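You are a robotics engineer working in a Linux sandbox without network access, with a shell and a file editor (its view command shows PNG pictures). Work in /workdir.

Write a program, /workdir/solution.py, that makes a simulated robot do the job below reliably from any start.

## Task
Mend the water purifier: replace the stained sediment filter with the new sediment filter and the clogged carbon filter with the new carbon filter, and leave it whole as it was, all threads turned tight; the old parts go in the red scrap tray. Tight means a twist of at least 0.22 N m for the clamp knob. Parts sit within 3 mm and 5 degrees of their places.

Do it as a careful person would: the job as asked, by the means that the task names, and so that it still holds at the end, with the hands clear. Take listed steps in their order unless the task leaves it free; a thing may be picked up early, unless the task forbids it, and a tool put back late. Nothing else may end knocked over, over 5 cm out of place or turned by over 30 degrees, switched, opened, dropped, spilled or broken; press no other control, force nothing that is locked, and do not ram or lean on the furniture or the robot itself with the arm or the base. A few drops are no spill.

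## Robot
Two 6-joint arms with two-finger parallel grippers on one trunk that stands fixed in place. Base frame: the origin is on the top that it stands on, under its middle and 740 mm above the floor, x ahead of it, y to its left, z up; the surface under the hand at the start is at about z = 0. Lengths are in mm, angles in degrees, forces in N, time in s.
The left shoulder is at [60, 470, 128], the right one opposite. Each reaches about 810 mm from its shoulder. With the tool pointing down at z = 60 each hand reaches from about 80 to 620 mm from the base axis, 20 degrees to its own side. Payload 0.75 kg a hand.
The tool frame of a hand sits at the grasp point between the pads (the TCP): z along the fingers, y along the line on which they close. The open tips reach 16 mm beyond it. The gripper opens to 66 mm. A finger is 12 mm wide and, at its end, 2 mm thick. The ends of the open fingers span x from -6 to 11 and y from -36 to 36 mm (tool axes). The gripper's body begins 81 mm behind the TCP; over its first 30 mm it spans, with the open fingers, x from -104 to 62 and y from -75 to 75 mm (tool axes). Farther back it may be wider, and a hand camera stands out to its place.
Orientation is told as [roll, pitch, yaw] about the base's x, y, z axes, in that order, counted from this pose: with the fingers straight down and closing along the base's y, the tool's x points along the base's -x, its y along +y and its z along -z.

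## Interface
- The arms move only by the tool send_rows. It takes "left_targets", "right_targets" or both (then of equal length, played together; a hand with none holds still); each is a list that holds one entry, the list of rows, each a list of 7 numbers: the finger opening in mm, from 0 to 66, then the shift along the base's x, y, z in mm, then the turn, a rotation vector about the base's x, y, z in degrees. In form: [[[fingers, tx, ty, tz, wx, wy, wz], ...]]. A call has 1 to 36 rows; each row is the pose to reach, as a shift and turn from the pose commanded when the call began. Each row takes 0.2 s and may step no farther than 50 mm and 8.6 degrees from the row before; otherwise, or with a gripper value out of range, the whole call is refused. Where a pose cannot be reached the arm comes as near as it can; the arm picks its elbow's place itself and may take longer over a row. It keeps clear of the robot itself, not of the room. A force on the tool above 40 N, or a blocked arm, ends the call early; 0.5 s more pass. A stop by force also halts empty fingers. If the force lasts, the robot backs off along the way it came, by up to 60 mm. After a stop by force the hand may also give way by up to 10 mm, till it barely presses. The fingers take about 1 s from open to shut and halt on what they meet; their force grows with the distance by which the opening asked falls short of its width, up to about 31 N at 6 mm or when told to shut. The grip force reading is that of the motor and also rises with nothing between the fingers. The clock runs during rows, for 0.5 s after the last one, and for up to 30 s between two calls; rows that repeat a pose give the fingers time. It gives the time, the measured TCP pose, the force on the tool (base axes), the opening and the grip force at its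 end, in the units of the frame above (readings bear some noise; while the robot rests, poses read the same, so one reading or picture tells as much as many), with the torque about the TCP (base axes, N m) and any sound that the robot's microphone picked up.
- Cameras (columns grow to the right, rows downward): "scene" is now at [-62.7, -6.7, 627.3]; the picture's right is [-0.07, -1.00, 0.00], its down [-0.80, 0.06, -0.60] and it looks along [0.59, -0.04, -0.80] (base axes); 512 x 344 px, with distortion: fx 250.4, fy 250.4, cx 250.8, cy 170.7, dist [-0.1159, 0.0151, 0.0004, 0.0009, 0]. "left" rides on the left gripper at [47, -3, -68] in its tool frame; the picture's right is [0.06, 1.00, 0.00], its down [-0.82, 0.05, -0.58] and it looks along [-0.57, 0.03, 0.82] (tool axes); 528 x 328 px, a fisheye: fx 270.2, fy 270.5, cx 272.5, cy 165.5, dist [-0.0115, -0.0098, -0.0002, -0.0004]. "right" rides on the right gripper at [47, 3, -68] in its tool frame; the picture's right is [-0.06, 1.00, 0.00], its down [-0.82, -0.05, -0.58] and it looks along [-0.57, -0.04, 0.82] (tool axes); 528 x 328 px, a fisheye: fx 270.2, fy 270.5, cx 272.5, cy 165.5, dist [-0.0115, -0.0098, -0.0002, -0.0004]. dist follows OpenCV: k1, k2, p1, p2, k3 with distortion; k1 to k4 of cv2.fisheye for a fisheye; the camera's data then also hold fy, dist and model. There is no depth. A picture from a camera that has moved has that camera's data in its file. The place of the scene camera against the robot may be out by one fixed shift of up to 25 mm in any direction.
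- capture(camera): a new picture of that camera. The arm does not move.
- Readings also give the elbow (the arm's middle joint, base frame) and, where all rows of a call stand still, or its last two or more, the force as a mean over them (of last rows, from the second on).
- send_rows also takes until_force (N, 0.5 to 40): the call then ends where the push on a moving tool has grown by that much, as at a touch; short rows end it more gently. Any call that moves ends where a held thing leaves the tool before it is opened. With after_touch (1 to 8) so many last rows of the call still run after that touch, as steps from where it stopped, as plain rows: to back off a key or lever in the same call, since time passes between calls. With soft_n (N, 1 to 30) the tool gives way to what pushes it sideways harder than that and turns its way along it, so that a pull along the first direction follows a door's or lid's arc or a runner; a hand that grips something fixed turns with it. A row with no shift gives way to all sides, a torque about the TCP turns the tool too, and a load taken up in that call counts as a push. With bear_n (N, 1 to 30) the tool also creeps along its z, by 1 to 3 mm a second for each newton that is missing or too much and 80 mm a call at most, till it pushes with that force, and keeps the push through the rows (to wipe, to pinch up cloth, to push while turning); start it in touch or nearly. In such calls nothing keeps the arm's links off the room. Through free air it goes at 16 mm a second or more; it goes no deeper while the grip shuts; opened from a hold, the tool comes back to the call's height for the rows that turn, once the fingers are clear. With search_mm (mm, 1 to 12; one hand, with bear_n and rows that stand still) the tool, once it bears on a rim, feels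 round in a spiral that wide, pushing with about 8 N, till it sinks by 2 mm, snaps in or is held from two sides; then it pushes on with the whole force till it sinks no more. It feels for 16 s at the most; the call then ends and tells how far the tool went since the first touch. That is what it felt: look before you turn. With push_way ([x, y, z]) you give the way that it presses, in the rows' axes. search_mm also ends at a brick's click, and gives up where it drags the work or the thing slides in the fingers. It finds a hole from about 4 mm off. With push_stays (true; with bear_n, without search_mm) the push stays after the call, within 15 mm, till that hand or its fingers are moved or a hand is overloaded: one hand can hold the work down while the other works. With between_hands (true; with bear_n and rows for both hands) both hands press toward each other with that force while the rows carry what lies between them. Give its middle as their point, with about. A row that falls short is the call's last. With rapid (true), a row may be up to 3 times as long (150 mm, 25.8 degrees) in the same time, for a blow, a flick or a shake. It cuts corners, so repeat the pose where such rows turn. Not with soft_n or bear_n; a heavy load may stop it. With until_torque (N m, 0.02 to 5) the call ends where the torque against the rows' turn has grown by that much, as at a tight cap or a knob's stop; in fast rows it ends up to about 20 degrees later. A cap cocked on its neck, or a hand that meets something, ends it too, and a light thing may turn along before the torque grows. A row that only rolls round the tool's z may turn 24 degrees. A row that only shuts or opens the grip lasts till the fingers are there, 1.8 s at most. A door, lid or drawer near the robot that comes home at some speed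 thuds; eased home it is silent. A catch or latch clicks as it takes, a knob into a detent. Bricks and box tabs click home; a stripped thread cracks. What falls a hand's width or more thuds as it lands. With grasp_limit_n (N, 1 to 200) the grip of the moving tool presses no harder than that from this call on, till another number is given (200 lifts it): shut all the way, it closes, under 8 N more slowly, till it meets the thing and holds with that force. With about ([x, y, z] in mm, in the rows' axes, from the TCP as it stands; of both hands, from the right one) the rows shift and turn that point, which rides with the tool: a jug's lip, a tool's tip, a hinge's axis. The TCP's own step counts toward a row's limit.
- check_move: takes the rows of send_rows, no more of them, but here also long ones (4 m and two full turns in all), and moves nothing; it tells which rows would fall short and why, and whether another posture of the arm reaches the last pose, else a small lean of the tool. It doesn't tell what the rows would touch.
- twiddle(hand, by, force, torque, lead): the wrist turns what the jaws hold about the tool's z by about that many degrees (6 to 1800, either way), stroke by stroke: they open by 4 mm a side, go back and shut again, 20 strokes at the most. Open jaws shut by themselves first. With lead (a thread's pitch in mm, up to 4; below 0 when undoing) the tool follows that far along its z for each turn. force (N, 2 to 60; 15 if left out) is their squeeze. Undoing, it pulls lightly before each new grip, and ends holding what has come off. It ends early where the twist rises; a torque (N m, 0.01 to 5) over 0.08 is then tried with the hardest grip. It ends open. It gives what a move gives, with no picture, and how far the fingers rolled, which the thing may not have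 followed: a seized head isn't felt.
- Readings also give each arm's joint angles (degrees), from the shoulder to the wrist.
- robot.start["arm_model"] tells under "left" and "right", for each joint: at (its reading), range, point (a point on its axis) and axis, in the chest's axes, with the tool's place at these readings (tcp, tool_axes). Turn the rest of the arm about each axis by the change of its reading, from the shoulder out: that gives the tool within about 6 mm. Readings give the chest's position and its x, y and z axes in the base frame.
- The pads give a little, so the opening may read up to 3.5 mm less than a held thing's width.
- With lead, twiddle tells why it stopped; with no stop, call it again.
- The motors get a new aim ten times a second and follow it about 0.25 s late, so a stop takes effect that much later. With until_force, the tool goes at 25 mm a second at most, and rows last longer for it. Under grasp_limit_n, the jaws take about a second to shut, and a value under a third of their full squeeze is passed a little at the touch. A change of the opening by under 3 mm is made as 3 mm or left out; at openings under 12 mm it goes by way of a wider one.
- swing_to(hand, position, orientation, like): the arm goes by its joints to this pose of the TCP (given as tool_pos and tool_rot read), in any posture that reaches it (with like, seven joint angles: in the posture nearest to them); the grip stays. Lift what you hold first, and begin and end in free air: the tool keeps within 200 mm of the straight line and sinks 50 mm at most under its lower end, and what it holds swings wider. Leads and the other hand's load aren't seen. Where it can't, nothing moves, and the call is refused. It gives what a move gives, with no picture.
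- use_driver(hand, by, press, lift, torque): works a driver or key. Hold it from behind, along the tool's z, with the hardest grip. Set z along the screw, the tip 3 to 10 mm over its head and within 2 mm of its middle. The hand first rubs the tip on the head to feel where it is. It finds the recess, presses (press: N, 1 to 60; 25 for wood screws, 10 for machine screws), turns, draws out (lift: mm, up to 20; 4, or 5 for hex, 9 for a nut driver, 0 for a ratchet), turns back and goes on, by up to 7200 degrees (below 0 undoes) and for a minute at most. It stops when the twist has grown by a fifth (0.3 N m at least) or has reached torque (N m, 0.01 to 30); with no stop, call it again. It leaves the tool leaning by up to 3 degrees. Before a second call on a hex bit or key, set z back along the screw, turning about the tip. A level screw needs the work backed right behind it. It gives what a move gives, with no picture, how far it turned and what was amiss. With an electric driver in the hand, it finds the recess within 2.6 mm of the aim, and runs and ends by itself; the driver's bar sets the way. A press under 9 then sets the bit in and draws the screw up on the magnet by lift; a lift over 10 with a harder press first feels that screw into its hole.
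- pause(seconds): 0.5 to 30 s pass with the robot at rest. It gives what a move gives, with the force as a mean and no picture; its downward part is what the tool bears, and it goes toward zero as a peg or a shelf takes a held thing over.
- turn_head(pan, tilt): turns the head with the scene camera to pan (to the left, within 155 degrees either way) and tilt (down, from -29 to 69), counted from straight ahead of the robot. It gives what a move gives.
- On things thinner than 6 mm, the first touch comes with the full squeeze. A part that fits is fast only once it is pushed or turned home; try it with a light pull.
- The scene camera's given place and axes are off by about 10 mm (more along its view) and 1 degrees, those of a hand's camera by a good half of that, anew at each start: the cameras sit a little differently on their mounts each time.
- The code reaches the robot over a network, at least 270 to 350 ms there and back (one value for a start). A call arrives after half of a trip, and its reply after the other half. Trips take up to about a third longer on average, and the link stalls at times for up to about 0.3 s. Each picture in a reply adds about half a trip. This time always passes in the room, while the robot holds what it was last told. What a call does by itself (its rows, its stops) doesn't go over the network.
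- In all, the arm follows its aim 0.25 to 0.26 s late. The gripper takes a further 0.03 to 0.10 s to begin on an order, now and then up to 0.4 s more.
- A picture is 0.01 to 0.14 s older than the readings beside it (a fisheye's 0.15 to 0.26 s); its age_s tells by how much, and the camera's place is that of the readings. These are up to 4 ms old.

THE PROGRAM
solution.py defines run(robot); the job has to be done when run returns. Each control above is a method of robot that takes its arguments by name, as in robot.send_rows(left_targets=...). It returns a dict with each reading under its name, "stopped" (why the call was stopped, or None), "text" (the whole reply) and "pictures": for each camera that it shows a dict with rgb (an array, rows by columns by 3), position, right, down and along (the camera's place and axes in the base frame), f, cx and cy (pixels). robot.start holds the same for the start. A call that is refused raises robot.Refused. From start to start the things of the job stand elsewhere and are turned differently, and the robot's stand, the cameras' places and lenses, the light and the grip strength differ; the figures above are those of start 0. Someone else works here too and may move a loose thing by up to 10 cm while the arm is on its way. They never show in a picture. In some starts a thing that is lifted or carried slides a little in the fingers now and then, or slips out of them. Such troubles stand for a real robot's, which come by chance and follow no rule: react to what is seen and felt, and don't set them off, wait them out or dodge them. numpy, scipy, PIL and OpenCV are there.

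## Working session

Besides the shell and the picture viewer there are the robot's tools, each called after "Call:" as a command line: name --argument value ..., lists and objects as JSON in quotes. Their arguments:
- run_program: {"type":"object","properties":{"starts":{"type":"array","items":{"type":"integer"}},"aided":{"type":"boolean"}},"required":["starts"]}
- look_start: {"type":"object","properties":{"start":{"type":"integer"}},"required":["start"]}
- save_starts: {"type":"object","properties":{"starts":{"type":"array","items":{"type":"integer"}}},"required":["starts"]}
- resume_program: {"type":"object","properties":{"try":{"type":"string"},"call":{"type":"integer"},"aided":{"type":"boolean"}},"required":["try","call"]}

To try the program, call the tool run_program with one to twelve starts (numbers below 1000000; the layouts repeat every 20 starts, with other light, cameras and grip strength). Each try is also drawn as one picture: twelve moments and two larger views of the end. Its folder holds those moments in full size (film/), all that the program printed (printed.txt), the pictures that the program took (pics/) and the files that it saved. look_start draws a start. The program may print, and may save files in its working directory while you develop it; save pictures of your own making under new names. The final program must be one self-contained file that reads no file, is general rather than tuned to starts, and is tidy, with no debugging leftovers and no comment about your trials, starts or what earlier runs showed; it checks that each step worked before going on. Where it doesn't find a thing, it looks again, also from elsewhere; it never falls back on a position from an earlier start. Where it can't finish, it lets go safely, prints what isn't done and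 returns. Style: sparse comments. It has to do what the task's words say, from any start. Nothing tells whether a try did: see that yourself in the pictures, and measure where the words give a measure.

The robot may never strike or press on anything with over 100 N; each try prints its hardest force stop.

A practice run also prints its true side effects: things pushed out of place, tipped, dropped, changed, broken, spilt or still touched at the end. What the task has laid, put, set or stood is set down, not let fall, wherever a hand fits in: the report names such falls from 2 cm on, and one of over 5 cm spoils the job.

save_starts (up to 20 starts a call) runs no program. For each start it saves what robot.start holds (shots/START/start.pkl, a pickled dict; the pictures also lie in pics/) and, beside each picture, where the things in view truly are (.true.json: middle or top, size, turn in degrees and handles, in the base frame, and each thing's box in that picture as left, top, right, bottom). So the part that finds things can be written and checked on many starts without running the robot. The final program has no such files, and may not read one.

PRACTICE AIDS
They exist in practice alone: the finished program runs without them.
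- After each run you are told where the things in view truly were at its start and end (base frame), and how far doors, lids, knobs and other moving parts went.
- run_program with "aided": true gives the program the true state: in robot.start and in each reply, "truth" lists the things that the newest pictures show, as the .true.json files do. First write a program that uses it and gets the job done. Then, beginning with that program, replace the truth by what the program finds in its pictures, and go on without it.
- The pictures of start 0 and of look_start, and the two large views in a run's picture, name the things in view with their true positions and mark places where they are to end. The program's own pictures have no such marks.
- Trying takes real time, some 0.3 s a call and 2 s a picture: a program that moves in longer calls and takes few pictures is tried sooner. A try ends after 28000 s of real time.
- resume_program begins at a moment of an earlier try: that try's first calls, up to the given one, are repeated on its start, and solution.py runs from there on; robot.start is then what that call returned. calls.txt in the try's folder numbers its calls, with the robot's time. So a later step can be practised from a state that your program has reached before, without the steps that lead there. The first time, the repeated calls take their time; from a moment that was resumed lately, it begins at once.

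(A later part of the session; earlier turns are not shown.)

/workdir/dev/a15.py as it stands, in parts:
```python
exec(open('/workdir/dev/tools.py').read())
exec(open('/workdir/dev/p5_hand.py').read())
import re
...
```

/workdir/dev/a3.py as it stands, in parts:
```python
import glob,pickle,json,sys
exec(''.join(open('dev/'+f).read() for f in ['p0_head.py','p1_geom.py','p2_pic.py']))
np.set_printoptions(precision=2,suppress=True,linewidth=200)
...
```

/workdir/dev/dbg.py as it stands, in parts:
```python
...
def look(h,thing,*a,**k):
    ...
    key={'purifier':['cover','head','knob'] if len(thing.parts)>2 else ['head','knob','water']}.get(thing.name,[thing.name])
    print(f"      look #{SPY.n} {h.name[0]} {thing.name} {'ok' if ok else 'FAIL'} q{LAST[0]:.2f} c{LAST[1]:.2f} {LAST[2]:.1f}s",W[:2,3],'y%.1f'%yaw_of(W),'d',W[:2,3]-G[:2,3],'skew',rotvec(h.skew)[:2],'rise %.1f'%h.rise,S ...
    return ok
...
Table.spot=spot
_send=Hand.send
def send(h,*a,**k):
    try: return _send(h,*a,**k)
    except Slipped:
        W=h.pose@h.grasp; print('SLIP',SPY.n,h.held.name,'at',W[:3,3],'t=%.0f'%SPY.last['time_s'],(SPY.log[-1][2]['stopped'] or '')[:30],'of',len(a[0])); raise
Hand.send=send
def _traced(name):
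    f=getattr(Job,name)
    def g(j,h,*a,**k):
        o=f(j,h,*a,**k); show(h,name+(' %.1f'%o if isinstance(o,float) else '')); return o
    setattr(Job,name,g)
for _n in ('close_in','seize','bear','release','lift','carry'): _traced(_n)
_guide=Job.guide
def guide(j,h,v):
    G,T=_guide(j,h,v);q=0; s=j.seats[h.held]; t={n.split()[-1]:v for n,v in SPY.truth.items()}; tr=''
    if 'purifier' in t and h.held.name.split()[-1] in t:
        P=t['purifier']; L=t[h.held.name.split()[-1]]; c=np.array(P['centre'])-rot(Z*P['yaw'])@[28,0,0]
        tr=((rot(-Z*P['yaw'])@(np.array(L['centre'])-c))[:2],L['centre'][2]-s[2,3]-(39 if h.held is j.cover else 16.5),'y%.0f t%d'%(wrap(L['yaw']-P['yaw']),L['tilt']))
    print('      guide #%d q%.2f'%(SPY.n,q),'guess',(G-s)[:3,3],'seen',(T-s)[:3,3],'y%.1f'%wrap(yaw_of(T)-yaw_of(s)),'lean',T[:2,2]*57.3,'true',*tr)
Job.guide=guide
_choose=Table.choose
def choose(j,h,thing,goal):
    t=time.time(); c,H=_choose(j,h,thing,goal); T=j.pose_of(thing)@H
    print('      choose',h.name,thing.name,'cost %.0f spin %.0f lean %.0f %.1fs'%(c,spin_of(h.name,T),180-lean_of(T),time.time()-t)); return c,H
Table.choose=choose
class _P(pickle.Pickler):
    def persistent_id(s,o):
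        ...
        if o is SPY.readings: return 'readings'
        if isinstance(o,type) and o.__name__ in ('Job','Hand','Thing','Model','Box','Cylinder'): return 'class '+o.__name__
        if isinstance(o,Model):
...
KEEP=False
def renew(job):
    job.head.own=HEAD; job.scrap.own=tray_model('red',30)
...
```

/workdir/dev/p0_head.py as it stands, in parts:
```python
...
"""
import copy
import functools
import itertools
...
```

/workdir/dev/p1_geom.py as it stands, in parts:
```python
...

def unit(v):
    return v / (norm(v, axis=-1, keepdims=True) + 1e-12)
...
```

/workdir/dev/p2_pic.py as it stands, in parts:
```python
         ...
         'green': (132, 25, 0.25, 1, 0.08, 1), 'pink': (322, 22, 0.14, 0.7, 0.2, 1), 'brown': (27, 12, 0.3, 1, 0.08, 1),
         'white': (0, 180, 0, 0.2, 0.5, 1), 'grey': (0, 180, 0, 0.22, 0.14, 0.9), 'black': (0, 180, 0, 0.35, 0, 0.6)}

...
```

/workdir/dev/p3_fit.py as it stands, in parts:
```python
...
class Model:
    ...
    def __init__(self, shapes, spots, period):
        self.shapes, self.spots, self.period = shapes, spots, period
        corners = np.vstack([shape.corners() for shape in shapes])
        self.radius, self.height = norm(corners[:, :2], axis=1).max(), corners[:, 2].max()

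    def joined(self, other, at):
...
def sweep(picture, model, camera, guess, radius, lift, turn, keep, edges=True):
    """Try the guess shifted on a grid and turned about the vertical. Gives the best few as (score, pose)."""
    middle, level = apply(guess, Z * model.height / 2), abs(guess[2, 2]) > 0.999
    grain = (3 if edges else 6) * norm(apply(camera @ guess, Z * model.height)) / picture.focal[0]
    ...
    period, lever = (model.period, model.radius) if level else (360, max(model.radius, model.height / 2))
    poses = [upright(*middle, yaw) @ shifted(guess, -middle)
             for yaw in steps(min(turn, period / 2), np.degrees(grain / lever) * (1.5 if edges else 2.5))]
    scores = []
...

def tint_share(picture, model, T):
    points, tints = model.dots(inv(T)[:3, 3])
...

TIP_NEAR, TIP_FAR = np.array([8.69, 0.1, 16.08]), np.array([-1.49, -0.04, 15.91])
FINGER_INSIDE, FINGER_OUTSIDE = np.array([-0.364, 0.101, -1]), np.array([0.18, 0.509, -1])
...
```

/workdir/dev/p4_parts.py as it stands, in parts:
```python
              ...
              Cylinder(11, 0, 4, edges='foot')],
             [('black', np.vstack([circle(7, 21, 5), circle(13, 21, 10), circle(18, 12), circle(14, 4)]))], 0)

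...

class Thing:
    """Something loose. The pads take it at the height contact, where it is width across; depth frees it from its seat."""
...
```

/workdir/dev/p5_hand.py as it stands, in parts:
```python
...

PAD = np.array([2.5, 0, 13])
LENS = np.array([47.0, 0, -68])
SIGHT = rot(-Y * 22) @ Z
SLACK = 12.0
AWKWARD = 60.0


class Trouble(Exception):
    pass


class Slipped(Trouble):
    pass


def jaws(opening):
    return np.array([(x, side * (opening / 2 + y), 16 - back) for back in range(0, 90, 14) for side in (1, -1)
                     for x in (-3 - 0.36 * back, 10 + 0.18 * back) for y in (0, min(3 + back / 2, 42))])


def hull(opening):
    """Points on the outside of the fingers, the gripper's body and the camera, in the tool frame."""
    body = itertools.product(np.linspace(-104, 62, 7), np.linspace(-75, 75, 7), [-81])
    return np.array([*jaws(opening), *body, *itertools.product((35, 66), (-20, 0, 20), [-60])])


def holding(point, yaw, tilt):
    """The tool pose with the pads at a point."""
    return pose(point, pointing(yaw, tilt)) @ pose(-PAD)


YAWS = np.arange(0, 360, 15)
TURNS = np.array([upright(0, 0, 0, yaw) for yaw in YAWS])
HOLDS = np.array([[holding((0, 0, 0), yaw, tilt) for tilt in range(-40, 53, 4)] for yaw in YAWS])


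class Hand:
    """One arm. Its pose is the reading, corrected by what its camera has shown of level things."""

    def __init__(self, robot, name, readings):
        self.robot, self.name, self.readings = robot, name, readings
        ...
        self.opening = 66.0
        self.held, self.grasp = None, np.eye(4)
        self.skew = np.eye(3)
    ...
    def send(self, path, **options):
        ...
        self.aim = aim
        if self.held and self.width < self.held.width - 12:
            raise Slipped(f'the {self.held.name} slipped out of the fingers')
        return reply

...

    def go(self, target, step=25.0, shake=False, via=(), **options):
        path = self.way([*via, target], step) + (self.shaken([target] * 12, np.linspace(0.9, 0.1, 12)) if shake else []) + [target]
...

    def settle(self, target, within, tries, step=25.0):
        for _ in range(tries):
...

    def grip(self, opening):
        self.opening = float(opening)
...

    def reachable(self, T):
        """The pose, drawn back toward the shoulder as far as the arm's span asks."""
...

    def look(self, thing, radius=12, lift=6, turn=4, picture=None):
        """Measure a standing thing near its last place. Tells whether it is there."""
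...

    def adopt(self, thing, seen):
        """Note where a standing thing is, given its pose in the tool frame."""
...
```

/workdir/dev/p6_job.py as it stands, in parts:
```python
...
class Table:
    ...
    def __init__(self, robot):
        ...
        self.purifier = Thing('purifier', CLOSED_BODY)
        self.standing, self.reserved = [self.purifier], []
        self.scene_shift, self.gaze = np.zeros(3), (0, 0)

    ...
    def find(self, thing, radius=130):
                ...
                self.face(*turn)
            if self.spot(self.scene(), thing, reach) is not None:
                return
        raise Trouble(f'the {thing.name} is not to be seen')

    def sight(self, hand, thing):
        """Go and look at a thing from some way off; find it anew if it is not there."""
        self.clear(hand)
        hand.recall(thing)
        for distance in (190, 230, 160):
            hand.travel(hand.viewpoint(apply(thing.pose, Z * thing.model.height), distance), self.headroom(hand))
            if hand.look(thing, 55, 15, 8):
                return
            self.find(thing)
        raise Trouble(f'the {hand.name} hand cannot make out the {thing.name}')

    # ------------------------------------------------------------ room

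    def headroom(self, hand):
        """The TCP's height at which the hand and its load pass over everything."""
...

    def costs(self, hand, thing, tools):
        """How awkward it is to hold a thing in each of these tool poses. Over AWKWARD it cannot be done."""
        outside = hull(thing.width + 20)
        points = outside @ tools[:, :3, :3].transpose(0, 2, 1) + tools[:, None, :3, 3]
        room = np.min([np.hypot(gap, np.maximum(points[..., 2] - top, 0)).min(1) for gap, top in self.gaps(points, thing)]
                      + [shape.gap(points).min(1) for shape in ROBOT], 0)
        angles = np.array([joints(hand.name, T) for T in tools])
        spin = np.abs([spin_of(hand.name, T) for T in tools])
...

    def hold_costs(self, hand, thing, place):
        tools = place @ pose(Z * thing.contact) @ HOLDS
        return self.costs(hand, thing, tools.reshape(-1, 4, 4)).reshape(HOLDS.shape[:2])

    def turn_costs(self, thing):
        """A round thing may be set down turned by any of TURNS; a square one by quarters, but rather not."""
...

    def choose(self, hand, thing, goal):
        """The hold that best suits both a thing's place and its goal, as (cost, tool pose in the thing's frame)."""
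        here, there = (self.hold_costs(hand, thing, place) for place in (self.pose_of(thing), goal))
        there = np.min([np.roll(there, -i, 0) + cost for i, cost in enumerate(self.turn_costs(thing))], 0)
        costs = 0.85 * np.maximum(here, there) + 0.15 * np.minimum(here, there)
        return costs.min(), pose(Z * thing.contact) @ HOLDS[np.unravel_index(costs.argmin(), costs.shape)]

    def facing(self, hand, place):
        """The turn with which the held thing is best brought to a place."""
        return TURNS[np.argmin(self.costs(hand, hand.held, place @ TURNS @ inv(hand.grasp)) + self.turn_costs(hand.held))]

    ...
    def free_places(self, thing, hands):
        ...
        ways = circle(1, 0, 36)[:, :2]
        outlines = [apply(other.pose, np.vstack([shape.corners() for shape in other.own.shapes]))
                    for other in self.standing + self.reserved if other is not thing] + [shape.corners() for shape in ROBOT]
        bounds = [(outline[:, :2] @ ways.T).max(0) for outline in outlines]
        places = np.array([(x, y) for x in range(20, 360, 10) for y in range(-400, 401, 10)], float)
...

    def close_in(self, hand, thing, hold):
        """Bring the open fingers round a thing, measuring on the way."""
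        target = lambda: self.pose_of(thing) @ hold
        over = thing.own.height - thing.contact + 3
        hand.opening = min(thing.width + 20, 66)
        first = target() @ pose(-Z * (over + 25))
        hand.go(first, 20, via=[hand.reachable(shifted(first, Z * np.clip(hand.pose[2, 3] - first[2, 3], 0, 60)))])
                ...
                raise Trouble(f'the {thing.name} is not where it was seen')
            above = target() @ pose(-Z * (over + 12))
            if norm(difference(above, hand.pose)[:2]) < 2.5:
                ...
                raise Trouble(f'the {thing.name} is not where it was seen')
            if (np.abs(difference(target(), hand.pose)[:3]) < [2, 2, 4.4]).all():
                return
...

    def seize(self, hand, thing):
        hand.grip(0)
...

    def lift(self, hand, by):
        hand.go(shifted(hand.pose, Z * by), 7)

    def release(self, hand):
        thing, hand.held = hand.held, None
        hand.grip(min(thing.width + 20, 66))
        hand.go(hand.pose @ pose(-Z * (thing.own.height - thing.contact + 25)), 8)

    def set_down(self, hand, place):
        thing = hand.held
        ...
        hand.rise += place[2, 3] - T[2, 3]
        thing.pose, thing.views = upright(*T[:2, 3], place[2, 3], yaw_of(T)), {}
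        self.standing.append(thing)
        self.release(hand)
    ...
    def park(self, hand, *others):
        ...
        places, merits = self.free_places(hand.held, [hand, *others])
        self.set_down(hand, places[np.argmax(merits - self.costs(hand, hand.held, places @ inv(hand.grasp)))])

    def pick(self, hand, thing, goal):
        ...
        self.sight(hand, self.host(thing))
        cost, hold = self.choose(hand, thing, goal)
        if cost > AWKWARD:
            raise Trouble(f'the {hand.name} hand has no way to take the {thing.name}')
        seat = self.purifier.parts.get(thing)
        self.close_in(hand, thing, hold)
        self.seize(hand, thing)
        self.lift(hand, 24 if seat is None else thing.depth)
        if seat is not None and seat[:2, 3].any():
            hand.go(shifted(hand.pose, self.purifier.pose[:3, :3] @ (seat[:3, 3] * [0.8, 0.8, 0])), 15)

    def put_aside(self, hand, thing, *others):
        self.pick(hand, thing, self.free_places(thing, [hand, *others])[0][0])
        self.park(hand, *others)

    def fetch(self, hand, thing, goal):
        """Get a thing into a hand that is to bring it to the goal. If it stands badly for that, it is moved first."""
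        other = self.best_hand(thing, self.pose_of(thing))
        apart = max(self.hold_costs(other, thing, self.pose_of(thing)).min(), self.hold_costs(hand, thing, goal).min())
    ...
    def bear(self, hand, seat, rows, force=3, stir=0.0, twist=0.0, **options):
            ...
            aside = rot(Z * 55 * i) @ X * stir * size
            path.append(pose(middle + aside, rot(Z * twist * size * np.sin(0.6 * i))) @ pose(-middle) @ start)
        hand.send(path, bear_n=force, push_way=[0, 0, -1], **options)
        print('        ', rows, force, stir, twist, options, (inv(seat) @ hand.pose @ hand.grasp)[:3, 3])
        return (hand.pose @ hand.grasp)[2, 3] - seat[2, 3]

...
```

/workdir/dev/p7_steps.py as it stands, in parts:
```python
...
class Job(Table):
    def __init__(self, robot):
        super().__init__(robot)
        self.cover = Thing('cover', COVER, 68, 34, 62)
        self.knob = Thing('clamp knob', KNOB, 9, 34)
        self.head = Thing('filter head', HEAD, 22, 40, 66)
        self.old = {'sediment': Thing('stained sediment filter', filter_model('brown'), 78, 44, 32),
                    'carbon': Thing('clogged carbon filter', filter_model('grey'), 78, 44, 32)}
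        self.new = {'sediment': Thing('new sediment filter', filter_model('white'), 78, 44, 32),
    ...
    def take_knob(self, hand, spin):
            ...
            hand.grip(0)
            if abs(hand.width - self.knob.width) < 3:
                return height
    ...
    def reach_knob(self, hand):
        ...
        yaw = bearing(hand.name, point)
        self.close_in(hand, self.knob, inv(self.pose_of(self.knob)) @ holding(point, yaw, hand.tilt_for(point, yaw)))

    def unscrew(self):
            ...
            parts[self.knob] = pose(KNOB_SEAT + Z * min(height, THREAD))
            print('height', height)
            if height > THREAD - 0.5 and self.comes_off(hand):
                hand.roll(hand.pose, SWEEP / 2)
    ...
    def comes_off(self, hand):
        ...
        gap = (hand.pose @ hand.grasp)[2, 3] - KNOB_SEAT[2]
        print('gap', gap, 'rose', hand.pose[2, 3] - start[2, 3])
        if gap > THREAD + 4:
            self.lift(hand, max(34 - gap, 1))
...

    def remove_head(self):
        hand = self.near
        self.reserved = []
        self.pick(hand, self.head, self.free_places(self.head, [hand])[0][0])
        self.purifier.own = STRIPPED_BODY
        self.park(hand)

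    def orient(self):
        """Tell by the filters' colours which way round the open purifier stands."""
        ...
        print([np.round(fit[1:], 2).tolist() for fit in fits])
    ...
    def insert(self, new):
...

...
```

```bash
cd /workdir && python3 - <<'E'
exec(open('dev/sub.py').read())
sub('p2_pic.py',"'black': (0, 180, 0, 0.35, 0, 0.6)","'dark': (0, 180, 0, 0.34, 0, 0.6)")
sub('p4_parts.py',"[('black',","[('dark',")
sub('p7_steps.py',"filter_model('grey')","filter_model('dark')")
sub('p0_head.py','import copy\n','import collections\nimport copy\n')
sub('p1_geom.py','''def unit(v):''','''def turned(R, centre):
    return pose(centre, R) @ pose(-centre)


def unit(v):''')
sub('p3_fit.py','''        corners = np.vstack([shape.corners() for shape in shapes])
        self.radius, self.height = norm(corners[:, :2], axis=1).max(), corners[:, 2].max()
''','''        self.corners = np.vstack([shape.corners() for shape in shapes])
        self.radius, self.height = norm(self.corners[:, :2], axis=1).max(), self.corners[:, 2].max()
        self.middle = Z * self.height / 2

    def stance(self, foot, lean):
        """The pose in which it rests over a point, leaning by so much."""
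        R = rot(Y * lean)
        return pose(foot - R @ self.middle * [1, 1, 0] - Z * (self.corners @ R[2]).min(), R)

    def summit(self, T):
        return np.array([*apply(T, self.middle)[:2], apply(T, self.corners)[:, 2].max()])
''')
sub('p3_fit.py','middle, level = apply(guess, Z * model.height / 2), abs','middle, level = apply(guess, model.middle), abs')
sub('p3_fit.py','''    poses = [upright(*middle, yaw) @ shifted(guess, -middle)
''','''    poses = [turned(rot(Z * yaw), middle) @ guess
''')
cut('p3_fit.py','def tint_share','TIP_NEAR, TIP_FAR =','''Fit = collections.namedtuple('Fit', 'pose share tint')


def judge(picture, model, guess, spread, reaches=(5, 3.5, 2.5, 2)):
    """Refine a guess in the camera frame. Gives the pose and the shares of matched edge and tint."""
    T, share, count = refine(picture, model.edges, guess, guess, spread, reaches)
    points, tints = model.dots(inv(T)[:3, 3])
    shown = picture.shows(picture.project(apply(T, points)))
    tint = picture.sample(picture.tints, tints[shown], apply(T, points[shown])).mean() if shown.sum() > 2 else 0.0
    return Fit(T, share * min(count / 30, 1), tint)


def merit(fit):
    return fit.share + 0.5 * fit.tint


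def locate(picture, model, camera, guess, radius, lift, turn, lean):
    """Search a picture for a thing near a guess. Gives the best fit."""
    guesses = [guess]
    near = 25 * norm(apply(camera @ guess, Z * model.height)) / picture.focal[0]
    if radius > near:
        guesses = [T for _, T in sweep(picture, model, camera, guess, radius, 0, turn, 3, edges=False)] + guesses
    starts = [start for T in guesses for start in sweep(picture, model, camera, T, min(radius, near), lift, turn, 2)]
    spread = [15, 15, lift + 1, lean, lean, max(lean, 5) if model.period else 0.01]
    reaches = (9, 6, 4, 2.5, 2) if lean > 5 else (5, 3.5, 2.5, 2)
    return max((judge(picture, model, camera @ T, spread, reaches) for _, T in sorted(starts, key=lambda start: -start[0])[:4]), key=merit)


def scour(picture, model, camera, guess, radius, lift):
    """Try a stance everywhere round a guess, turned every way. Gives a few (score, pose)."""
    spread = [5, 5, 5, 5, 5, 5 if model.period else 0.01]
    fits = [(score, judge(picture, model, camera @ T, spread)) for score, T in sweep(picture, model, camera, guess, radius, lift, 180, 3)]
    return [(score + merit(fit), inv(camera) @ fit.pose) for score, fit in fits]


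''')
cut('p4_parts.py','class Thing:',None,'''PAD = np.array([2.5, 0, 13])


def holding(point, yaw, tilt):
    """The tool pose with the pads at a point."""
    return pose(point, pointing(yaw, tilt)) @ pose(-PAD)


YAWS = np.arange(0, 360, 15)
TURNS = np.array([upright(0, 0, 0, yaw) for yaw in YAWS])
HOLDS = np.array([[holding((0, 0, 0), yaw, tilt) for tilt in range(-40, 53, 4)] for yaw in YAWS])
FLIP = pose(R=rot(X * 180))


class Grip:
    """Tool poses, in a thing's frame, that put the pads where it is width across and rises by over behind them."""

    def __init__(self, holds, width, over):
        self.holds, self.width, self.over = holds, width, over
        self.opening = np.clip(width + 20, 40, 66)


def under_grip(point, width):
    """A grip from below, on any of four sides, that closes toward the thing's axis."""
    across = [upright(*point, heading(point) + way) @ FLIP for way in (90, -90)]
    return Grip(np.array([turn @ T @ HOLDS[0, 4:17] for turn in TURNS[::6] for T in across]), width, point[2])


class Thing:
    """Something on the table. The pads take it at the height contact; depth frees it from its seat.

    When it is astray it may have fallen and lean by about one of leans.
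    """

    def __init__(self, name, own, contact=0, width=0, depth=0, leans=(0, 90), under=None):
        self.name, self.own, self.contact, self.depth, self.leans = name, own, contact, depth, leans
        self.grip = self.top = Grip(pose(Z * contact) @ HOLDS, width, own.height - contact)
        self.under = under
        self.pose, self.astray = upright(300, 0), False
        self.parts, self.views = {}, {}

    @property
    def model(self):
        return functools.reduce(lambda model, part: model.joined(part.own, self.parts[part][:3, 3]), self.parts, self.own)

    @property
    def summit(self):
        return self.model.summit(self.pose)


''')
sub('p5_hand.py','PAD = np.array([2.5, 0, 13])\n','')
cut('p5_hand.py','class Slipped','def jaws','')
cut('p5_hand.py','def holding','class Hand:','')
sub('p5_hand.py','''        if self.held and self.width < self.held.width - 12:
            raise Slipped(f'the {self.held.name} slipped out of the fingers')
''','''        if self.held and ('left the tool' in (reply['stopped'] or '') or self.width < 0.65 * self.held.grip.width):
            thing, self.held = self.held, None
            thing.pose, thing.astray = self.pose @ self.grasp, True
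            raise Trouble(f'the {thing.name} slipped out of the fingers')
''')
cut('p5_hand.py','    def go(self','    def settle','''    def go(self, target, step=25.0, shake=False, via=()):
        path = self.way([*via, target], step) + (self.shaken([target] * 12, np.linspace(0.9, 0.1, 12)) if shake else []) + [target]
        while path:
            if self.send(path[:36])['stopped']:
                raise Trouble(f'the {self.name} hand met something')
            path = self.way(path[36:37], step) + path[37:] if path[36:] else []

''')
cut('p5_hand.py','    def look(self','    def adopt','''    def measure(self, picture, thing, guess, radius, lift, turn):
        model, camera = thing.model, self.mount @ inv(self.pose)
        if not thing.astray:
            return locate(picture, model, camera, guess, radius, lift, turn, 4 if model.period and not self.held else 1.5)
        middle = apply(guess, model.middle)
        facing = turned(align(Z, inv(camera)[:3, 3] - middle), middle)
        return locate(picture, model, camera @ facing, inv(facing) @ guess, radius, lift, turn, 8)

    def look(self, thing, radius=12, lift=6, turn=4, picture=None):
        """Measure a thing near its last place. Tells whether it is there."""
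        picture = picture or self.picture()
        if self.held:
            hide_shapes(picture, self.held.own.shapes, self.mount @ self.grasp)
        T, share, tint = self.measure(picture, thing, thing.pose, radius, lift, turn)
        seen = inv(self.mount) @ T
        found = share > (0.5 if tint > 0.45 else 0.68) and (thing.astray or lean_of(self.pose @ seen) < 8)
        if found and thing.astray:
            thing.pose = self.pose @ seen
        elif found:
            self.adopt(thing, seen)
        return found

''')
# table
sub('p6_job.py','''        self.standing, self.reserved = [self.purifier], []
''','''        self.standing, self.reserved, self.seats = [self.purifier], [], {}
''')
sub('p6_job.py','''            if self.spot(self.scene(), thing, reach) is not None:
                return
        raise''','''            if self.spot(self.scene(), thing, reach) is not None:
                return
        thing.astray = thing in self.seats
        raise''')
cut('p6_job.py','    def sight(self','    # ------------------------------------------------------------ room','''    def sight(self, hand, thing):
        """Go and look at a thing from some way off; find it anew if it is not there."""
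        self.clear(hand)
        hand.recall(thing)
        for distance in (190, 230, 160):
            hand.travel(hand.viewpoint(thing.summit, distance), self.headroom(hand))
            if hand.look(thing, 55, 15, 8):
                return
            if not thing.astray:
                self.find(thing)
        thing.astray = thing in self.seats
        raise Trouble(f'the {hand.name} hand cannot make out the {thing.name}')

''')
sub('p6_job.py','outside = hull(thing.width + 20)','outside = hull(thing.grip.opening)')
sub('p6_job.py','''        tools = place @ pose(Z * thing.contact) @ HOLDS
        return self.costs(hand, thing, tools.reshape(-1, 4, 4)).reshape(HOLDS.shape[:2])''','''        tools = place @ thing.grip.holds
        return self.costs(hand, thing, tools.reshape(-1, 4, 4)).reshape(tools.shape[:2])''')
cut('p6_job.py','    def choose(self','    def facing','''    def choose(self, hand, thing, goal):
        """The hold that best suits a thing's place and its goal, if any, as (cost, tool pose in the thing's frame)."""
        costs = self.hold_costs(hand, thing, self.pose_of(thing))
        if goal is not None:
            there = self.hold_costs(hand, thing, goal)
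            there = np.min([np.roll(there, -i, 0) + cost for i, cost in enumerate(self.turn_costs(thing))], 0)
            costs = 0.85 * np.maximum(costs, there) + 0.15 * np.minimum(costs, there)
        return costs.min(), thing.grip.holds[np.unravel_index(costs.argmin(), costs.shape)]

''')
sub('p6_job.py','''        outlines = [apply(other.pose, np.vstack([shape.corners() for shape in other.own.shapes]))
                    for other in self.standing + self.reserved if other is not thing] + [shape.corners() for shape in ROBOT]
''','''        outlines = [apply(other.pose, other.own.corners) for other in self.standing + self.reserved if other is not thing]
        outlines += [shape.corners() for shape in ROBOT]
''')
sub('p6_job.py','''        over = thing.own.height - thing.contact + 3
        hand.opening = min(thing.width + 20, 66)
        first = target() @ pose(-Z * (over + 25))''','''        hand.opening = thing.grip.opening
        first = target() @ pose(-Z * (thing.grip.over + 28))''')
sub('p6_job.py','pose(-Z * (over + 12))','pose(-Z * (thing.grip.over + 15))')
sub('p6_job.py',"if (np.abs(difference(target(), hand.pose)[:3]) < [2, 2, 4.4]).all():","if norm((target() - hand.pose)[:2, 3]) < 2.4 and abs((target() - hand.pose)[2, 3]) < 4.4:")
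cut('p6_job.py','    def seize(self','    def lift','''    def seize(self, hand, thing, hold):
        hand.grip(0)
        if abs(hand.width - thing.grip.width) > 4.5:
            raise Trouble(f'the fingers did not close on the {thing.name}')
        thing.pose = self.pose_of(thing)
        grasp = inv(hand.pose) @ thing.pose
        hand.held, hand.grasp = thing, shifted(grasp, -Y * apply(grasp @ hold, PAD)[1])
        self.forget(thing)

    def forget(self, thing):
        self.host(thing).parts.pop(thing, None)
        self.standing = [other for other in self.standing if other is not thing]
        thing.views = {}

''')
cut('p6_job.py','    def release(self','    def set_down','''    def release(self, hand):
        thing, hand.held = hand.held, None
        hand.withdraw(thing.grip)

''')
sub('p5_hand.py','    def reachable','''    def withdraw(self, grip):
        self.grip(grip.opening)
        self.go(self.pose @ pose(-Z * (grip.over + 25)), 8)

    def reachable''')
sub('p6_job.py','''        thing.pose, thing.views = upright(*T[:2, 3], place[2, 3], yaw_of(T)), {}
''','''        thing.pose, thing.astray = upright(*T[:2, 3], place[2, 3], yaw_of(T)), False
''')
cut('p6_job.py','        seat = self.purifier.parts.get(thing)','    def put_aside','''        self.close_in(hand, thing, hold)
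        self.seize(hand, thing, hold)
        self.extract(hand)

    def extract(self, hand):
        """Lift the load clear of where it stands; a filter is also drawn out from among the others."""
        foot = (hand.pose @ hand.grasp - self.purifier.pose)[:3, 3]
        inside = norm(foot[:2]) < 70
        self.lift(hand, hand.held.depth if inside else 24)
        if inside and foot[2] < 70:
            hand.go(shifted(hand.pose, foot * [0.8, 0.8, 0]), 15)

''')
sub('p6_job.py',"path.append(pose(middle + aside, rot(Z * twist * size * np.sin(0.6 * i))) @ pose(-middle) @ start)","path.append(shifted(turned(rot(Z * twist * size * np.sin(0.6 * i)), middle) @ start, aside))")
sub('p6_job.py',"        print('        ', rows, force, stir, twist, options, (inv(seat) @ hand.pose @ hand.grasp)[:3, 3])\n","")
sub('p7_steps.py',"""        self.cover = Thing('cover', COVER, 68, 34, 62)
        self.knob = Thing('clamp knob', KNOB, 9, 34)
        self.head = Thing('filter head', HEAD, 22, 40, 66)
""","""        self.cover = Thing('cover', COVER, 68, 34, 62, (0, 90, 164, 180), under_grip((70.5, 0, 22), 9))
        self.knob = Thing('clamp knob', KNOB, 9, 34, 30, (0, 90, 180), under_grip((0, 0, 12), 34))
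        self.head = Thing('filter head', HEAD, 22, 40, 66, (0, 166, 180), under_grip((38, 38, 4), 54))
""")
sub('p7_steps.py','self.knob.width','self.knob.top.width')
E
cat > dev/b7.py <<'E'
exec(open('/workdir/dev/off.py').read())
np.set_printoptions(precision=0)
for a,b,sg in (('left','right',1),):
  for z in (300,330):
   for x in (230,280):
    M=np.array([x,0,z])
    print(x,z)
    for roll in (0,180):
      for tilt in (-24,0,24):
        T=pose(M+Z*70+Y*20,align(-Z,-Y)@pointing(roll))@pose(R=rot(-Y*tilt))@pose(-PAD)
        print('  A',roll,tilt,joints(a,T),'spin %.0f slack %.0f'%(spin_of(a,T),slack(a,T)))
    for tilt in (90,66):
      for back in (0,110):
        T=holding(M-Y*25,90,tilt)@pose(-Z*back); print('  B',tilt,back,joints(b,T),'spin %.0f'%spin_of(b,T))
E
python3 dev/b7.py
```

```text
230 300
  A 0 -24 [-45.   2.  99. -94.  70.  11.] spin 21 slack 168
  A 0 0 [ -54.  -11.  113. -106.   38.   20.] spin 54 slack 226
  A 0 24 [-71. -16. 118. 156.  13. 114.] spin 95 slack 244
  A 180 -24 [-72. -16. 118. 152.  14. -62.] spin -84 slack 244
  A 180 0 [ -55.  -12.  114. -107.   37. -159.] spin -125 slack 228
  A 180 24 [ -45.    1.  100.  -94.   69. -168.] spin -159 slack 172
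  B 90 0 [  54.   -8.  124.  121.   43. -129.] spin 36
  B 90 110 [  36.  -23.  138.  107.   58. -119.] spin 54
  B 66 0 [ 56. -10. 109.  61.  36. -70.] spin 34
  B 66 110 [ 42. -25. 113.  58.  53. -68.] spin 48
280 300
  A 0 -24 [-40.   9.  90. -92.  74.   9.] spin 16 slack 137
  A 0 0 [ -47.   -5.  107. -102.   44.   17.] spin 47 slack 200
  A 0 24 [ -62.  -12.  114. -162.   13.   72.] spin 86 slack 229
  A 180 -24 [ -63.  -12.  114. -166.   13. -104.] spin -93 slack 230
  A 180 0 [ -47.   -6.  108. -103.   44. -162.] spin -133 slack 203
  A 180 24 [ -40.    8.   91.  -93.   74. -171.] spin -164 slack 141
  B 90 0 [  47.   -2.  117.  114.   49. -124.] spin 43
  B 90 110 [  29.  -15.  131.  104.   64. -119.] spin 61
  B 66 0 [ 49.  -4. 102.  63.  42. -75.] spin 41
  B 66 110 [ 35. -17. 107.  61.  59. -74.] spin 55
230 330
  A 0 -24 [-45.   1.  94. -92.  69.   5.] spin 21 slack 151
  A 0 0 [-54. -12. 109. -99.  37.  11.] spin 54 slack 206
  A 0 24 [-71. -17. 113. 139.   8. 131.] spin 95 slack 224
  A 180 -24 [-72. -17. 113. 134.   9. -44.] spin -84 slack 223
  A 180 0 [ -55.  -13.  109.  -99.   36. -169.] spin -125 slack 208
  A 180 24 [ -45.    0.   95.  -92.   69. -174.] spin -159 slack 155
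  B 90 0 [  54.  -10.  120.  115.   41. -121.] spin 36
  B 90 110 [  36.  -26.  133.  102.   56. -112.] spin 54
  B 66 0 [ 56. -10. 103.  54.  39. -63.] spin 34
  B 66 110 [ 42. -24. 107.  55.  57. -63.] spin 48
280 330
  A 0 -24 [-40.   8.  85. -91.  74.   3.] spin 16 slack 121
  A 0 0 [-47.  -6. 102. -97.  44.   9.] spin 47 slack 182
  A 0 24 [ -62.  -13.  109. -148.    8.   58.] spin 86 slack 209
  A 180 -24 [ -63.  -13.  110. -154.    7. -115.] spin -93 slack 210
  A 180 0 [ -47.   -7.  103.  -97.   43. -171.] spin -133 slack 184
  A 180 24 [ -40.    7.   86.  -91.   74. -176.] spin -164 slack 125
  B 90 0 [  47.   -4.  114.  109.   47. -117.] spin 43
  B 90 110 [  29.  -17.  127.  100.   63. -112.] spin 61
  B 66 0 [ 49.  -5.  97.  58.  45. -68.] spin 41
  B 66 110 [ 35. -17. 101.  59.  62. -68.] spin 55
```

```bash
cd /workdir && python3 - <<'E'
exec(open('dev/sub.py').read())
import re
for f in ('p5_hand.py','p6_job.py','p7_steps.py'):
    s=open('dev/'+f).read(); s=s.replace('hand.grip(','hand.fingers(').replace('def grip(','def fingers(').replace('self.grip(','self.fingers('); open('dev/'+f,'w').write(s)
sub('p4_parts.py',"""        self.grip = self.top = Grip(pose(Z * contact) @ HOLDS, width, own.height - contact)
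        self.under = under
""","""        self.top, self.under = Grip(pose(Z * contact) @ HOLDS, width, own.height - contact), under
""")
sub('p5_hand.py','self.held, self.grasp = None, np.eye(4)','self.held, self.grip, self.grasp = None, None, np.eye(4)')
sub('p5_hand.py','0.65 * self.held.grip.width','0.65 * self.grip.width')
cut('p5_hand.py','    def withdraw','    def reachable','''    def release(self):
        self.held = None
        self.fingers(self.grip.opening)
        self.go(self.pose @ pose(-Z * (self.grip.over + 25)), 8)

''')
cut('p6_job.py','    def release(self','    def set_down','')
for f in ('p6_job.py','p7_steps.py'): sub(f,'self.release(hand)','hand.release()',9)
sub('p6_job.py','outside = hull(thing.grip.opening)','outside = hull(thing.top.opening)')
cut('p6_job.py','    def hold_costs','    def turn_costs','''    def hold_costs(self, hand, thing, place, grip=None):
        tools = place @ (grip or thing.top).holds
        return self.costs(hand, thing, tools.reshape(-1, 4, 4)).reshape(tools.shape[:2])

''')
cut('p6_job.py','    def choose(self','    def facing','''    def choose(self, hand, thing, goal):
        """The best way to take a thing, as (cost, grip, tool pose in its frame): from below, or so as to suit a goal."""
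        grip = thing.under if goal is None else thing.top
        costs = self.hold_costs(hand, thing, self.pose_of(thing), grip)
        if goal is not None:
            there = self.hold_costs(hand, thing, goal)
            there = np.min([np.roll(there, -i, 0) + cost for i, cost in enumerate(self.turn_costs(thing))], 0)
            costs = 0.85 * np.maximum(costs, there) + 0.15 * np.minimum(costs, there)
        return costs.min(), grip, grip.holds[np.unravel_index(costs.argmin(), costs.shape)]

''')
sub('p6_job.py','''        room = np.min([np.hypot(gap, np.maximum(points[..., 2] - top, 0)).min(1) for gap, top in self.gaps(points, thing)]
                      + [shape.gap(points).min(1) for shape in ROBOT], 0)
''','''        room = np.min([self.room(points, thing), *(shape.gap(points).min(1) for shape in ROBOT)], 0)
''')
sub('p6_job.py','    def costs(self','''    def room(self, points, but=None):
        return np.min([np.hypot(gap, np.maximum(points[..., 2] - top, 0)).min(-1) for gap, top in self.gaps(points, but)], 0)

    def costs(self''')
cut('p6_job.py','    def sight(self','    # ------------------------------------------------------------ room','''    def view(self, hand, point, distance):
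        """Bring a hand's camera over a point; farther off, if something is in the way."""
        self.clear(hand)
        while self.room(apply(hand.viewpoint(point, distance), hull(66))) < 25:
            distance += 15
        hand.opening = 66
        hand.travel(hand.viewpoint(point, distance), self.headroom(hand))

    def sight(self, hand, thing):
        """Go and look at a thing from some way off; find it anew if it is not there."""
        hand.recall(self.purifier if thing.astray else thing)
        for distance in (190, 230, 160):
            self.view(hand, thing.summit, distance)
            if hand.look(thing, 55, 15, 8):
                return
            if not thing.astray:
                self.find(thing)
        thing.astray = thing in self.seats
        raise Trouble(f'the {hand.name} hand cannot make out the {thing.name}')

    def nearest(self, point):
        return min(self.hands.values(), key=lambda hand: norm(point - SHOULDER[hand.name]))

    def outlooks(self, place):
        """Pictures of the table round a place and behind the purifier, each with its camera."""
        self.clear()
        self.face(np.clip(heading(place + 60 * X), -45, 45), 60)
        picture = self.scene()
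        yield picture, inv(picture.pose)
        for point in (place, self.purifier.pose[:3, 3] + 110 * X):
            hand = self.nearest(point)
            self.view(hand, point, 340)
            yield hand.picture(), hand.mount @ inv(hand.pose)

    def hunt(self, picture, camera, thing, place):
        """The poses in which a thing may lie on the purifier or round a place on the table, the likeliest first."""
        model, seat = thing.own, (self.purifier.pose @ self.seats[thing])[:3, 3]
        scan = lambda foot, leans, *reach: [found for lean in leans for found in scour(picture, model, camera, model.stance(foot, lean), *reach)]
        found = scan(seat, [0] if model.period else thing.leans, 90, 18)
        for other in self.standing:
            hide_shapes(picture, [shape for shape in other.model.shapes if shape.solid], camera @ other.pose)
        return [T for _, T in sorted(found + scan(place, thing.leans, 320, 0), key=lambda found: -found[0])]

    def search(self, thing):
        """Find a stray thing, however it lies. A close look decides between the likely places and stances."""
        place = thing.pose[:3, 3] * [1, 1, 0]
        for outlook in self.outlooks(place):
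            guesses, fits = self.hunt(*outlook, thing, place), []
            while guesses and len(fits) < 3 and not any(fit.share > 0.7 and fit.tint > 0.7 for fit in fits):
                top = thing.own.summit(guesses[0])
                here = [norm(thing.own.summit(T) - top) < 70 for T in guesses]
                hand = self.nearest(top)
                hand.recall(self.purifier)
                self.view(hand, top, 200)
                picture = hand.picture()
                fit = max((hand.measure(picture, thing, T, 40, 15, 15) for T in itertools.compress(guesses, here)), key=merit)
                fits.append(fit._replace(pose=hand.pose @ inv(hand.mount) @ fit.pose))
                guesses = [T for T, tried in zip(guesses, here) if not tried]
            thing.pose, share, tint = max(fits, key=merit)
            if share > 0.55 and tint > 0.45:
                return
        thing.pose = pose(place)
        raise Trouble(f'the {thing.name} is not to be found')

''')
sub('p6_job.py','''    def close_in(self, hand, thing, hold):''','''    def close_in(self, hand, thing, grip, hold):''')
sub('p6_job.py','hand.opening = thing.grip.opening','hand.grip, hand.opening = grip, grip.opening')
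sub('p6_job.py','thing.grip.over','grip.over',5)
sub('p6_job.py','thing.grip.width','hand.grip.width')
sub('p6_job.py','''        cost, hold = self.choose(hand, thing, goal)''','''        cost, grip, hold = self.choose(hand, thing, goal)''')
sub('p6_job.py','self.close_in(hand, thing, hold)','self.close_in(hand, thing, grip, hold)')
sub('p7_steps.py','self.close_in(hand, self.knob, inv','self.close_in(hand, self.knob, self.knob.top, inv')
sub('p6_job.py','upright(*T[:2, 3], place[2, 3], yaw_of(T)), False','upright(*T[:2, 3], place[2, 3], yaw_of(T)), hand.grip is thing.under')
sub('p6_job.py','''        self.set_down(hand, places[np.argmax''','''        places = places @ hand.held.own.stance(np.zeros(3), 180 if hand.grip is hand.held.under else 0)
        self.set_down(hand, places[np.argmax''')
open('dev/p6_job.py','a').write('''

    # ------------------------------------------------------------ mishaps

    def hand_over(self, giver):
        """Pass a thing that is held from below to the other hand, which takes it by its top. Gives that hand."""
        thing, taker = giver.held, self.hands[OTHER[giver.name]]
        level = pose(R=align(-Z, -giver.side * Y) @ DOWN)
        self.carry(giver, shifted(level, MEETING - apply(level @ giver.grasp, thing.own.middle)))
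        thing.pose = giver.pose @ giver.grasp
        target = holding(apply(thing.pose, Z * thing.contact), heading(-thing.pose[:3, 2]), 66)
        hold = inv(thing.pose) @ target
        taker.recall(self.purifier)
        taker.go(target @ pose(-Z * 110))
        if not any(taker.look(thing, radius, 25, 15) for radius in (18, 55)):
            raise Trouble(f'the {taker.name} hand cannot make out the {thing.name}')
        self.close_in(taker, thing, thing.top, hold)
        self.seize(taker, thing, hold)
        giver.release()
        self.clear(taker)
        return taker

    def rescue(self, thing):
        """Find a stray thing and stand it on a free place. One without an underside to grip may stand on either end."""
        self.forget(thing)
        self.search(thing)
        upturned = thing.under and lean_of(thing.pose) > 125
        ends = [thing.pose] + [thing.pose @ pose(Z * thing.own.height) @ FLIP] * (not thing.under)
        options = []
        for hand, thing.pose in itertools.product(self.hands.values(), ends):
            goal = None if upturned else self.free_places(thing, [hand])[0][0]
            options.append((self.choose(hand, thing, goal)[0], hand, thing.pose, goal))
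        _, hand, thing.pose, goal = min(options, key=lambda option: option[0])
        self.pick(hand, thing, goal)
        self.park(self.hand_over(hand) if upturned else hand)

    def free_hands(self):
        """Draw the empty hands back, and put down what the others hold."""
        for hand in sorted(self.hands.values(), key=lambda hand: bool(hand.held)):
            if hand.held:
                self.extract(hand)
                self.park(hand)
            elif hand.grip:
                hand.release()
            self.clear(self.hands[OTHER[hand.name]])
''')
sub('p5_hand.py','''        self.held = None
        self.fingers(self.grip.opening)
        self.go(self.pose @ pose(-Z * (self.grip.over + 25)), 8)
''','''        grip, self.held, self.grip = self.grip, None, None
        self.fingers(grip.opening)
        self.go(self.pose @ pose(-Z * (grip.over + 25)), 8)
''')
sub('p5_hand.py','AWKWARD = 60.0\n','AWKWARD = 60.0\nMEETING = np.array([260.0, 0, 330])\n')
cut('p7_steps.py','    def remove_head','    def orient','''    def remove_head(self):
        self.reserved = []
        self.put_aside(self.near, self.head)

''')
sub('p7_steps.py',"            print('height', height)\n","")
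sub('p7_steps.py',"        print('gap', gap, 'rose', hand.pose[2, 3] - start[2, 3])\n","")
sub('p7_steps.py',"        print([np.round(fit[1:], 2).tolist() for fit in fits])\n","")
sub('p7_steps.py',"                print('off', off)\n","")
sub('p7_steps.py',"            print('height %.1f twist %.2f' % (height, twist()))\n","")
sub('p7_steps.py',"                print('twist', twist(), hand.spin)\n","")
sub('p7_steps.py',"        return guess, seen\n","")
sub('p7_steps.py',"""                hand.release()
                self.clear()
""","""                part.pose, part.astray = purifier.pose @ seat, True
                hand.release()
                self.clear()
""")
sub('p7_steps.py',"                purifier.parts[part] = seat\n","                purifier.parts[part], part.astray = seat, False\n")
sub('p7_steps.py',"""            if self.sink(hand, purifier.pose @ seat, 12):
                hand.release()
                purifier.parts[new] = seat
""","""            if self.sink(hand, purifier.pose @ seat, 12):
                purifier.parts[new] = seat
                hand.release()
""")
sub('p7_steps.py',"""                hand.roll(hand.pose, -hand.spin)
                return""","""                hand.roll(hand.pose, -hand.spin)
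                hand.grip = None
                return""")
open('dev/p7_steps.py','a').write('''

    def recover(self):
        """After a mishap: free the hands, stand up what has fallen, and measure the purifier anew."""
        self.free_hands()
        for thing in self.seats:
            if thing.astray:
                self.rescue(thing)
        if self.head in self.standing and not self.oriented:
            self.purifier.own, self.purifier.parts = STRIPPED_BODY, {}
        if self.surveyed:
            self.sight(self.near, self.purifier)

    def attempt(self, what, step, done=lambda: False, mend=lambda: None):
        """Try a step a few times, mending what went wrong in between. Tells whether it worked."""
        for number in range(5):
            try:
                if number:
                    mend()
                if not done():
                    step()
                return True
            except (Trouble, self.robot.Refused) as trouble:
                print(f'Trying to {what}: {trouble}.')
        return False

    def work(self):
        steps = list(self.steps())
        while steps and self.attempt(*steps[0], self.recover):
            steps.pop(0)
        self.attempt('free the hands', self.free_hands)
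        print('Not done: ' + '; '.join(what for what, *_ in steps) + '.' if steps else 'The purifier is mended.')


def run(robot):
    Job(robot).work()
''')
cut('p7_steps.py','    def steps(self)','    def recover','''    def steps(self):
        """The steps in their order: what each is to achieve, how it is done, and whether that is so now."""
        fitted = lambda part: part in self.purifier.parts
        aside = lambda part: part in self.standing
        yield 'find the parts', self.survey, lambda: self.surveyed
        yield 'take the cover off', self.remove_cover, lambda: aside(self.cover)
        yield 'unscrew the clamp knob', self.unscrew, lambda: aside(self.knob)
        yield 'take the filter head off', self.remove_head, lambda: aside(self.head)
        yield 'find the old filters', self.orient, lambda: self.oriented
        for old, new in zip(self.old.values(), self.new.values()):
            yield f'scrap the {old.name}', functools.partial(self.discard, old), lambda old=old: old in self.scrap.parts
            yield f'fit the {new.name}', functools.partial(self.insert, new), functools.partial(fitted, new)
        yield 'put the filter head back', self.fit_head, lambda: fitted(self.head)
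        yield 'put the clamp knob back', self.fit_knob, lambda: fitted(self.knob)
        yield 'tighten the clamp knob', self.tighten, lambda: self.tight
        yield 'put the cover back', self.fit_cover, lambda: fitted(self.cover)

''')
E
grep -n "def fit_head" -A4 dev/p7_steps.py; grep -n "def comes_off" -A20 dev/p7_steps.py
```

```text
265:    def fit_head(self):
266-        self.fit(self.near, self.head, [52], 40)
267-        self.purifier.own, self.purifier.parts = CLOSED_BODY, {self.head: self.purifier.parts[self.head]}
268-
269-    def fit_cover(self):
100:    def comes_off(self, hand):
101-        """Pull lightly at the knob, and lift it off if it follows."""
102-        start, grasp = hand.pose, inv(hand.pose) @ self.pose_of(self.knob)
103-        seat = self.purifier.parts.pop(self.knob)
104-        hand.held, hand.grasp = self.knob, grasp
105-        hand.send([start] * 11, bear_n=2, push_way=[0, 0, 1])
106-        picture = hand.picture()
107-        hand.inspect(picture)
108-        hand.look(self.purifier, 8, 14, 4, picture)
109-        gap = (hand.pose @ hand.grasp)[2, 3] - KNOB_SEAT[2]
110-        if gap > THREAD + 4:
111-            self.lift(hand, max(34 - gap, 1))
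112-            return True
113-        hand.go(start, 3)
114-        hand.held, self.purifier.parts[self.knob] = None, seat
115-        return False
116-
117-    def remove_head(self):
118-        self.reserved = []
119-        self.put_aside(self.near, self.head)
120-
```

```bash
cd /workdir && python3 - <<'E'
exec(open('dev/sub.py').read())
cut('p6_job.py','    def hunt(self','    def search(self','''    def hunt(self, picture, camera, thing, place):
        """The poses in which a thing may lie round a place on the table, or on the purifier; the likeliest first."""
        model, bare = thing.own, copy.copy(picture)
        for other in self.standing:
            hide_shapes(bare, [shape for shape in other.model.shapes if shape.solid], camera @ other.pose)
        found = []
        for lean in thing.leans:
            found += scour(bare, model, camera, model.stance(place, lean), 320, 0)
            if not (lean and model.period):
                found += scour(picture, model, camera, model.stance((self.purifier.pose @ self.seats[thing])[:3, 3], lean), 90, 18)
        return [T for _, T in sorted(found, key=lambda fit: -fit[0])]

''')
cut('dbg.py','_send=Hand.send','def _traced','''_send=Hand.send
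def send(h,*a,**k):
    th=h.held
    try: return _send(h,*a,**k)
    except Trouble:
        print('SLIP',SPY.n,th.name,'at',th.pose[:3,3],'t=%.0f'%SPY.last['time_s'],(SPY.log[-1][2]['stopped'] or '')[:60],'w',h.width); raise
Hand.send=send
_search=Table.search
def search(j,th):
    t=time.time()
    try: _search(j,th)
    finally: print('   SEARCH #%d %.0fs'%(SPY.n,time.time()-t),th.name,apply(th.pose,th.own.middle),'lean %.0f'%lean_of(th.pose),SPY.tr(th.name))
Table.search=search
_measure=Hand.measure
def measure(h,p,th,G,r,*a):
    o=_measure(h,p,th,G,r,*a)
    if r==40: T=h.pose@inv(h.mount)@o[0]; print('        try #%d'%SPY.n,apply(G,th.own.middle),'l%.0f'%lean_of(G),'->',apply(T,th.own.middle),'l%.0f q%.2f c%.2f'%(lean_of(T),o[1],o[2]))
    return o
Hand.measure=measure
''')
sub('dbg.py',"for _n in ('close_in','seize','bear','release','lift','carry')","for _n in ('close_in','seize','bear','lift','carry')")
sub('dbg.py',"""def guide(j,h,v):
    G,T=_guide(j,h,v);q=0;""","""def guide(j,h,v):
    G=inv(j.purifier.pose)@h.pose@h.grasp; _guide(j,h,v); T=inv(j.purifier.pose)@h.pose@h.grasp; q=0;""")
sub('dbg.py',"c,H=_choose(j,h,thing,goal)","c,g,H=_choose(j,h,thing,goal)")
sub('dbg.py',"return c,H","return c,g,H")
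sub('dbg.py',"'Model','Box'","'Grip','Model','Box'")
sub('dbg.py',"""W[:2,3],'y%.1f'%yaw_of(W),'d',W[:2,3]-G[:2,3],'skew',rotvec(h.skew)[:2],'rise %.1f'%h.rise,""","""*((apply(W,thing.own.middle),'l%.0f'%lean_of(W),'d',difference(G,W)) if thing.astray else (W[:2,3],'y%.1f'%yaw_of(W),'d',W[:2,3]-G[:2,3],'skew',rotvec(h.skew)[:2],'rise %.1f'%h.rise)),""")
cut('dbg.py','def renew(',None,'''_recover=Job.recover
def recover(j):
    checkpoint(j,'trouble'); _recover(j); checkpoint(j,'recovered')
Job.recover=recover
def full(job,first=0,last=99):
    try:
        for i,s in enumerate(job.steps()):
            if i<first or i>last: continue
            if not job.attempt(*s,job.recover): print('GAVE UP',s[0]); break
            checkpoint(job,'s%d'%i)
        else: print('ALL DONE')
        job.attempt('free the hands',job.free_hands)
    finally: finish(); print('.'*2500)
''')
E
cat > dev/final.sh <<'E'
#!/bin/bash
cd /workdir; cat dev/p[0-9]_*.py > solution.py; python3 -m py_compile solution.py; wc -l solution.py; python3 -m pyflakes solution.py 2>/dev/null
E
chmod +x dev/final.sh; dev/final.sh; cat > dev/g1.py <<'E'
KEEP=False
def run(robot):
    job=begin(robot); rng=np.random.default_rng(int(robot.start['pictures']['scene']['rgb'].sum()))
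    DROPS['cover']=[rng.uniform(70,170)]; print('DIST',DROPS)
    full(job,0,1)
E
./mk.sh g1
```

```text
1652 solution.py
```

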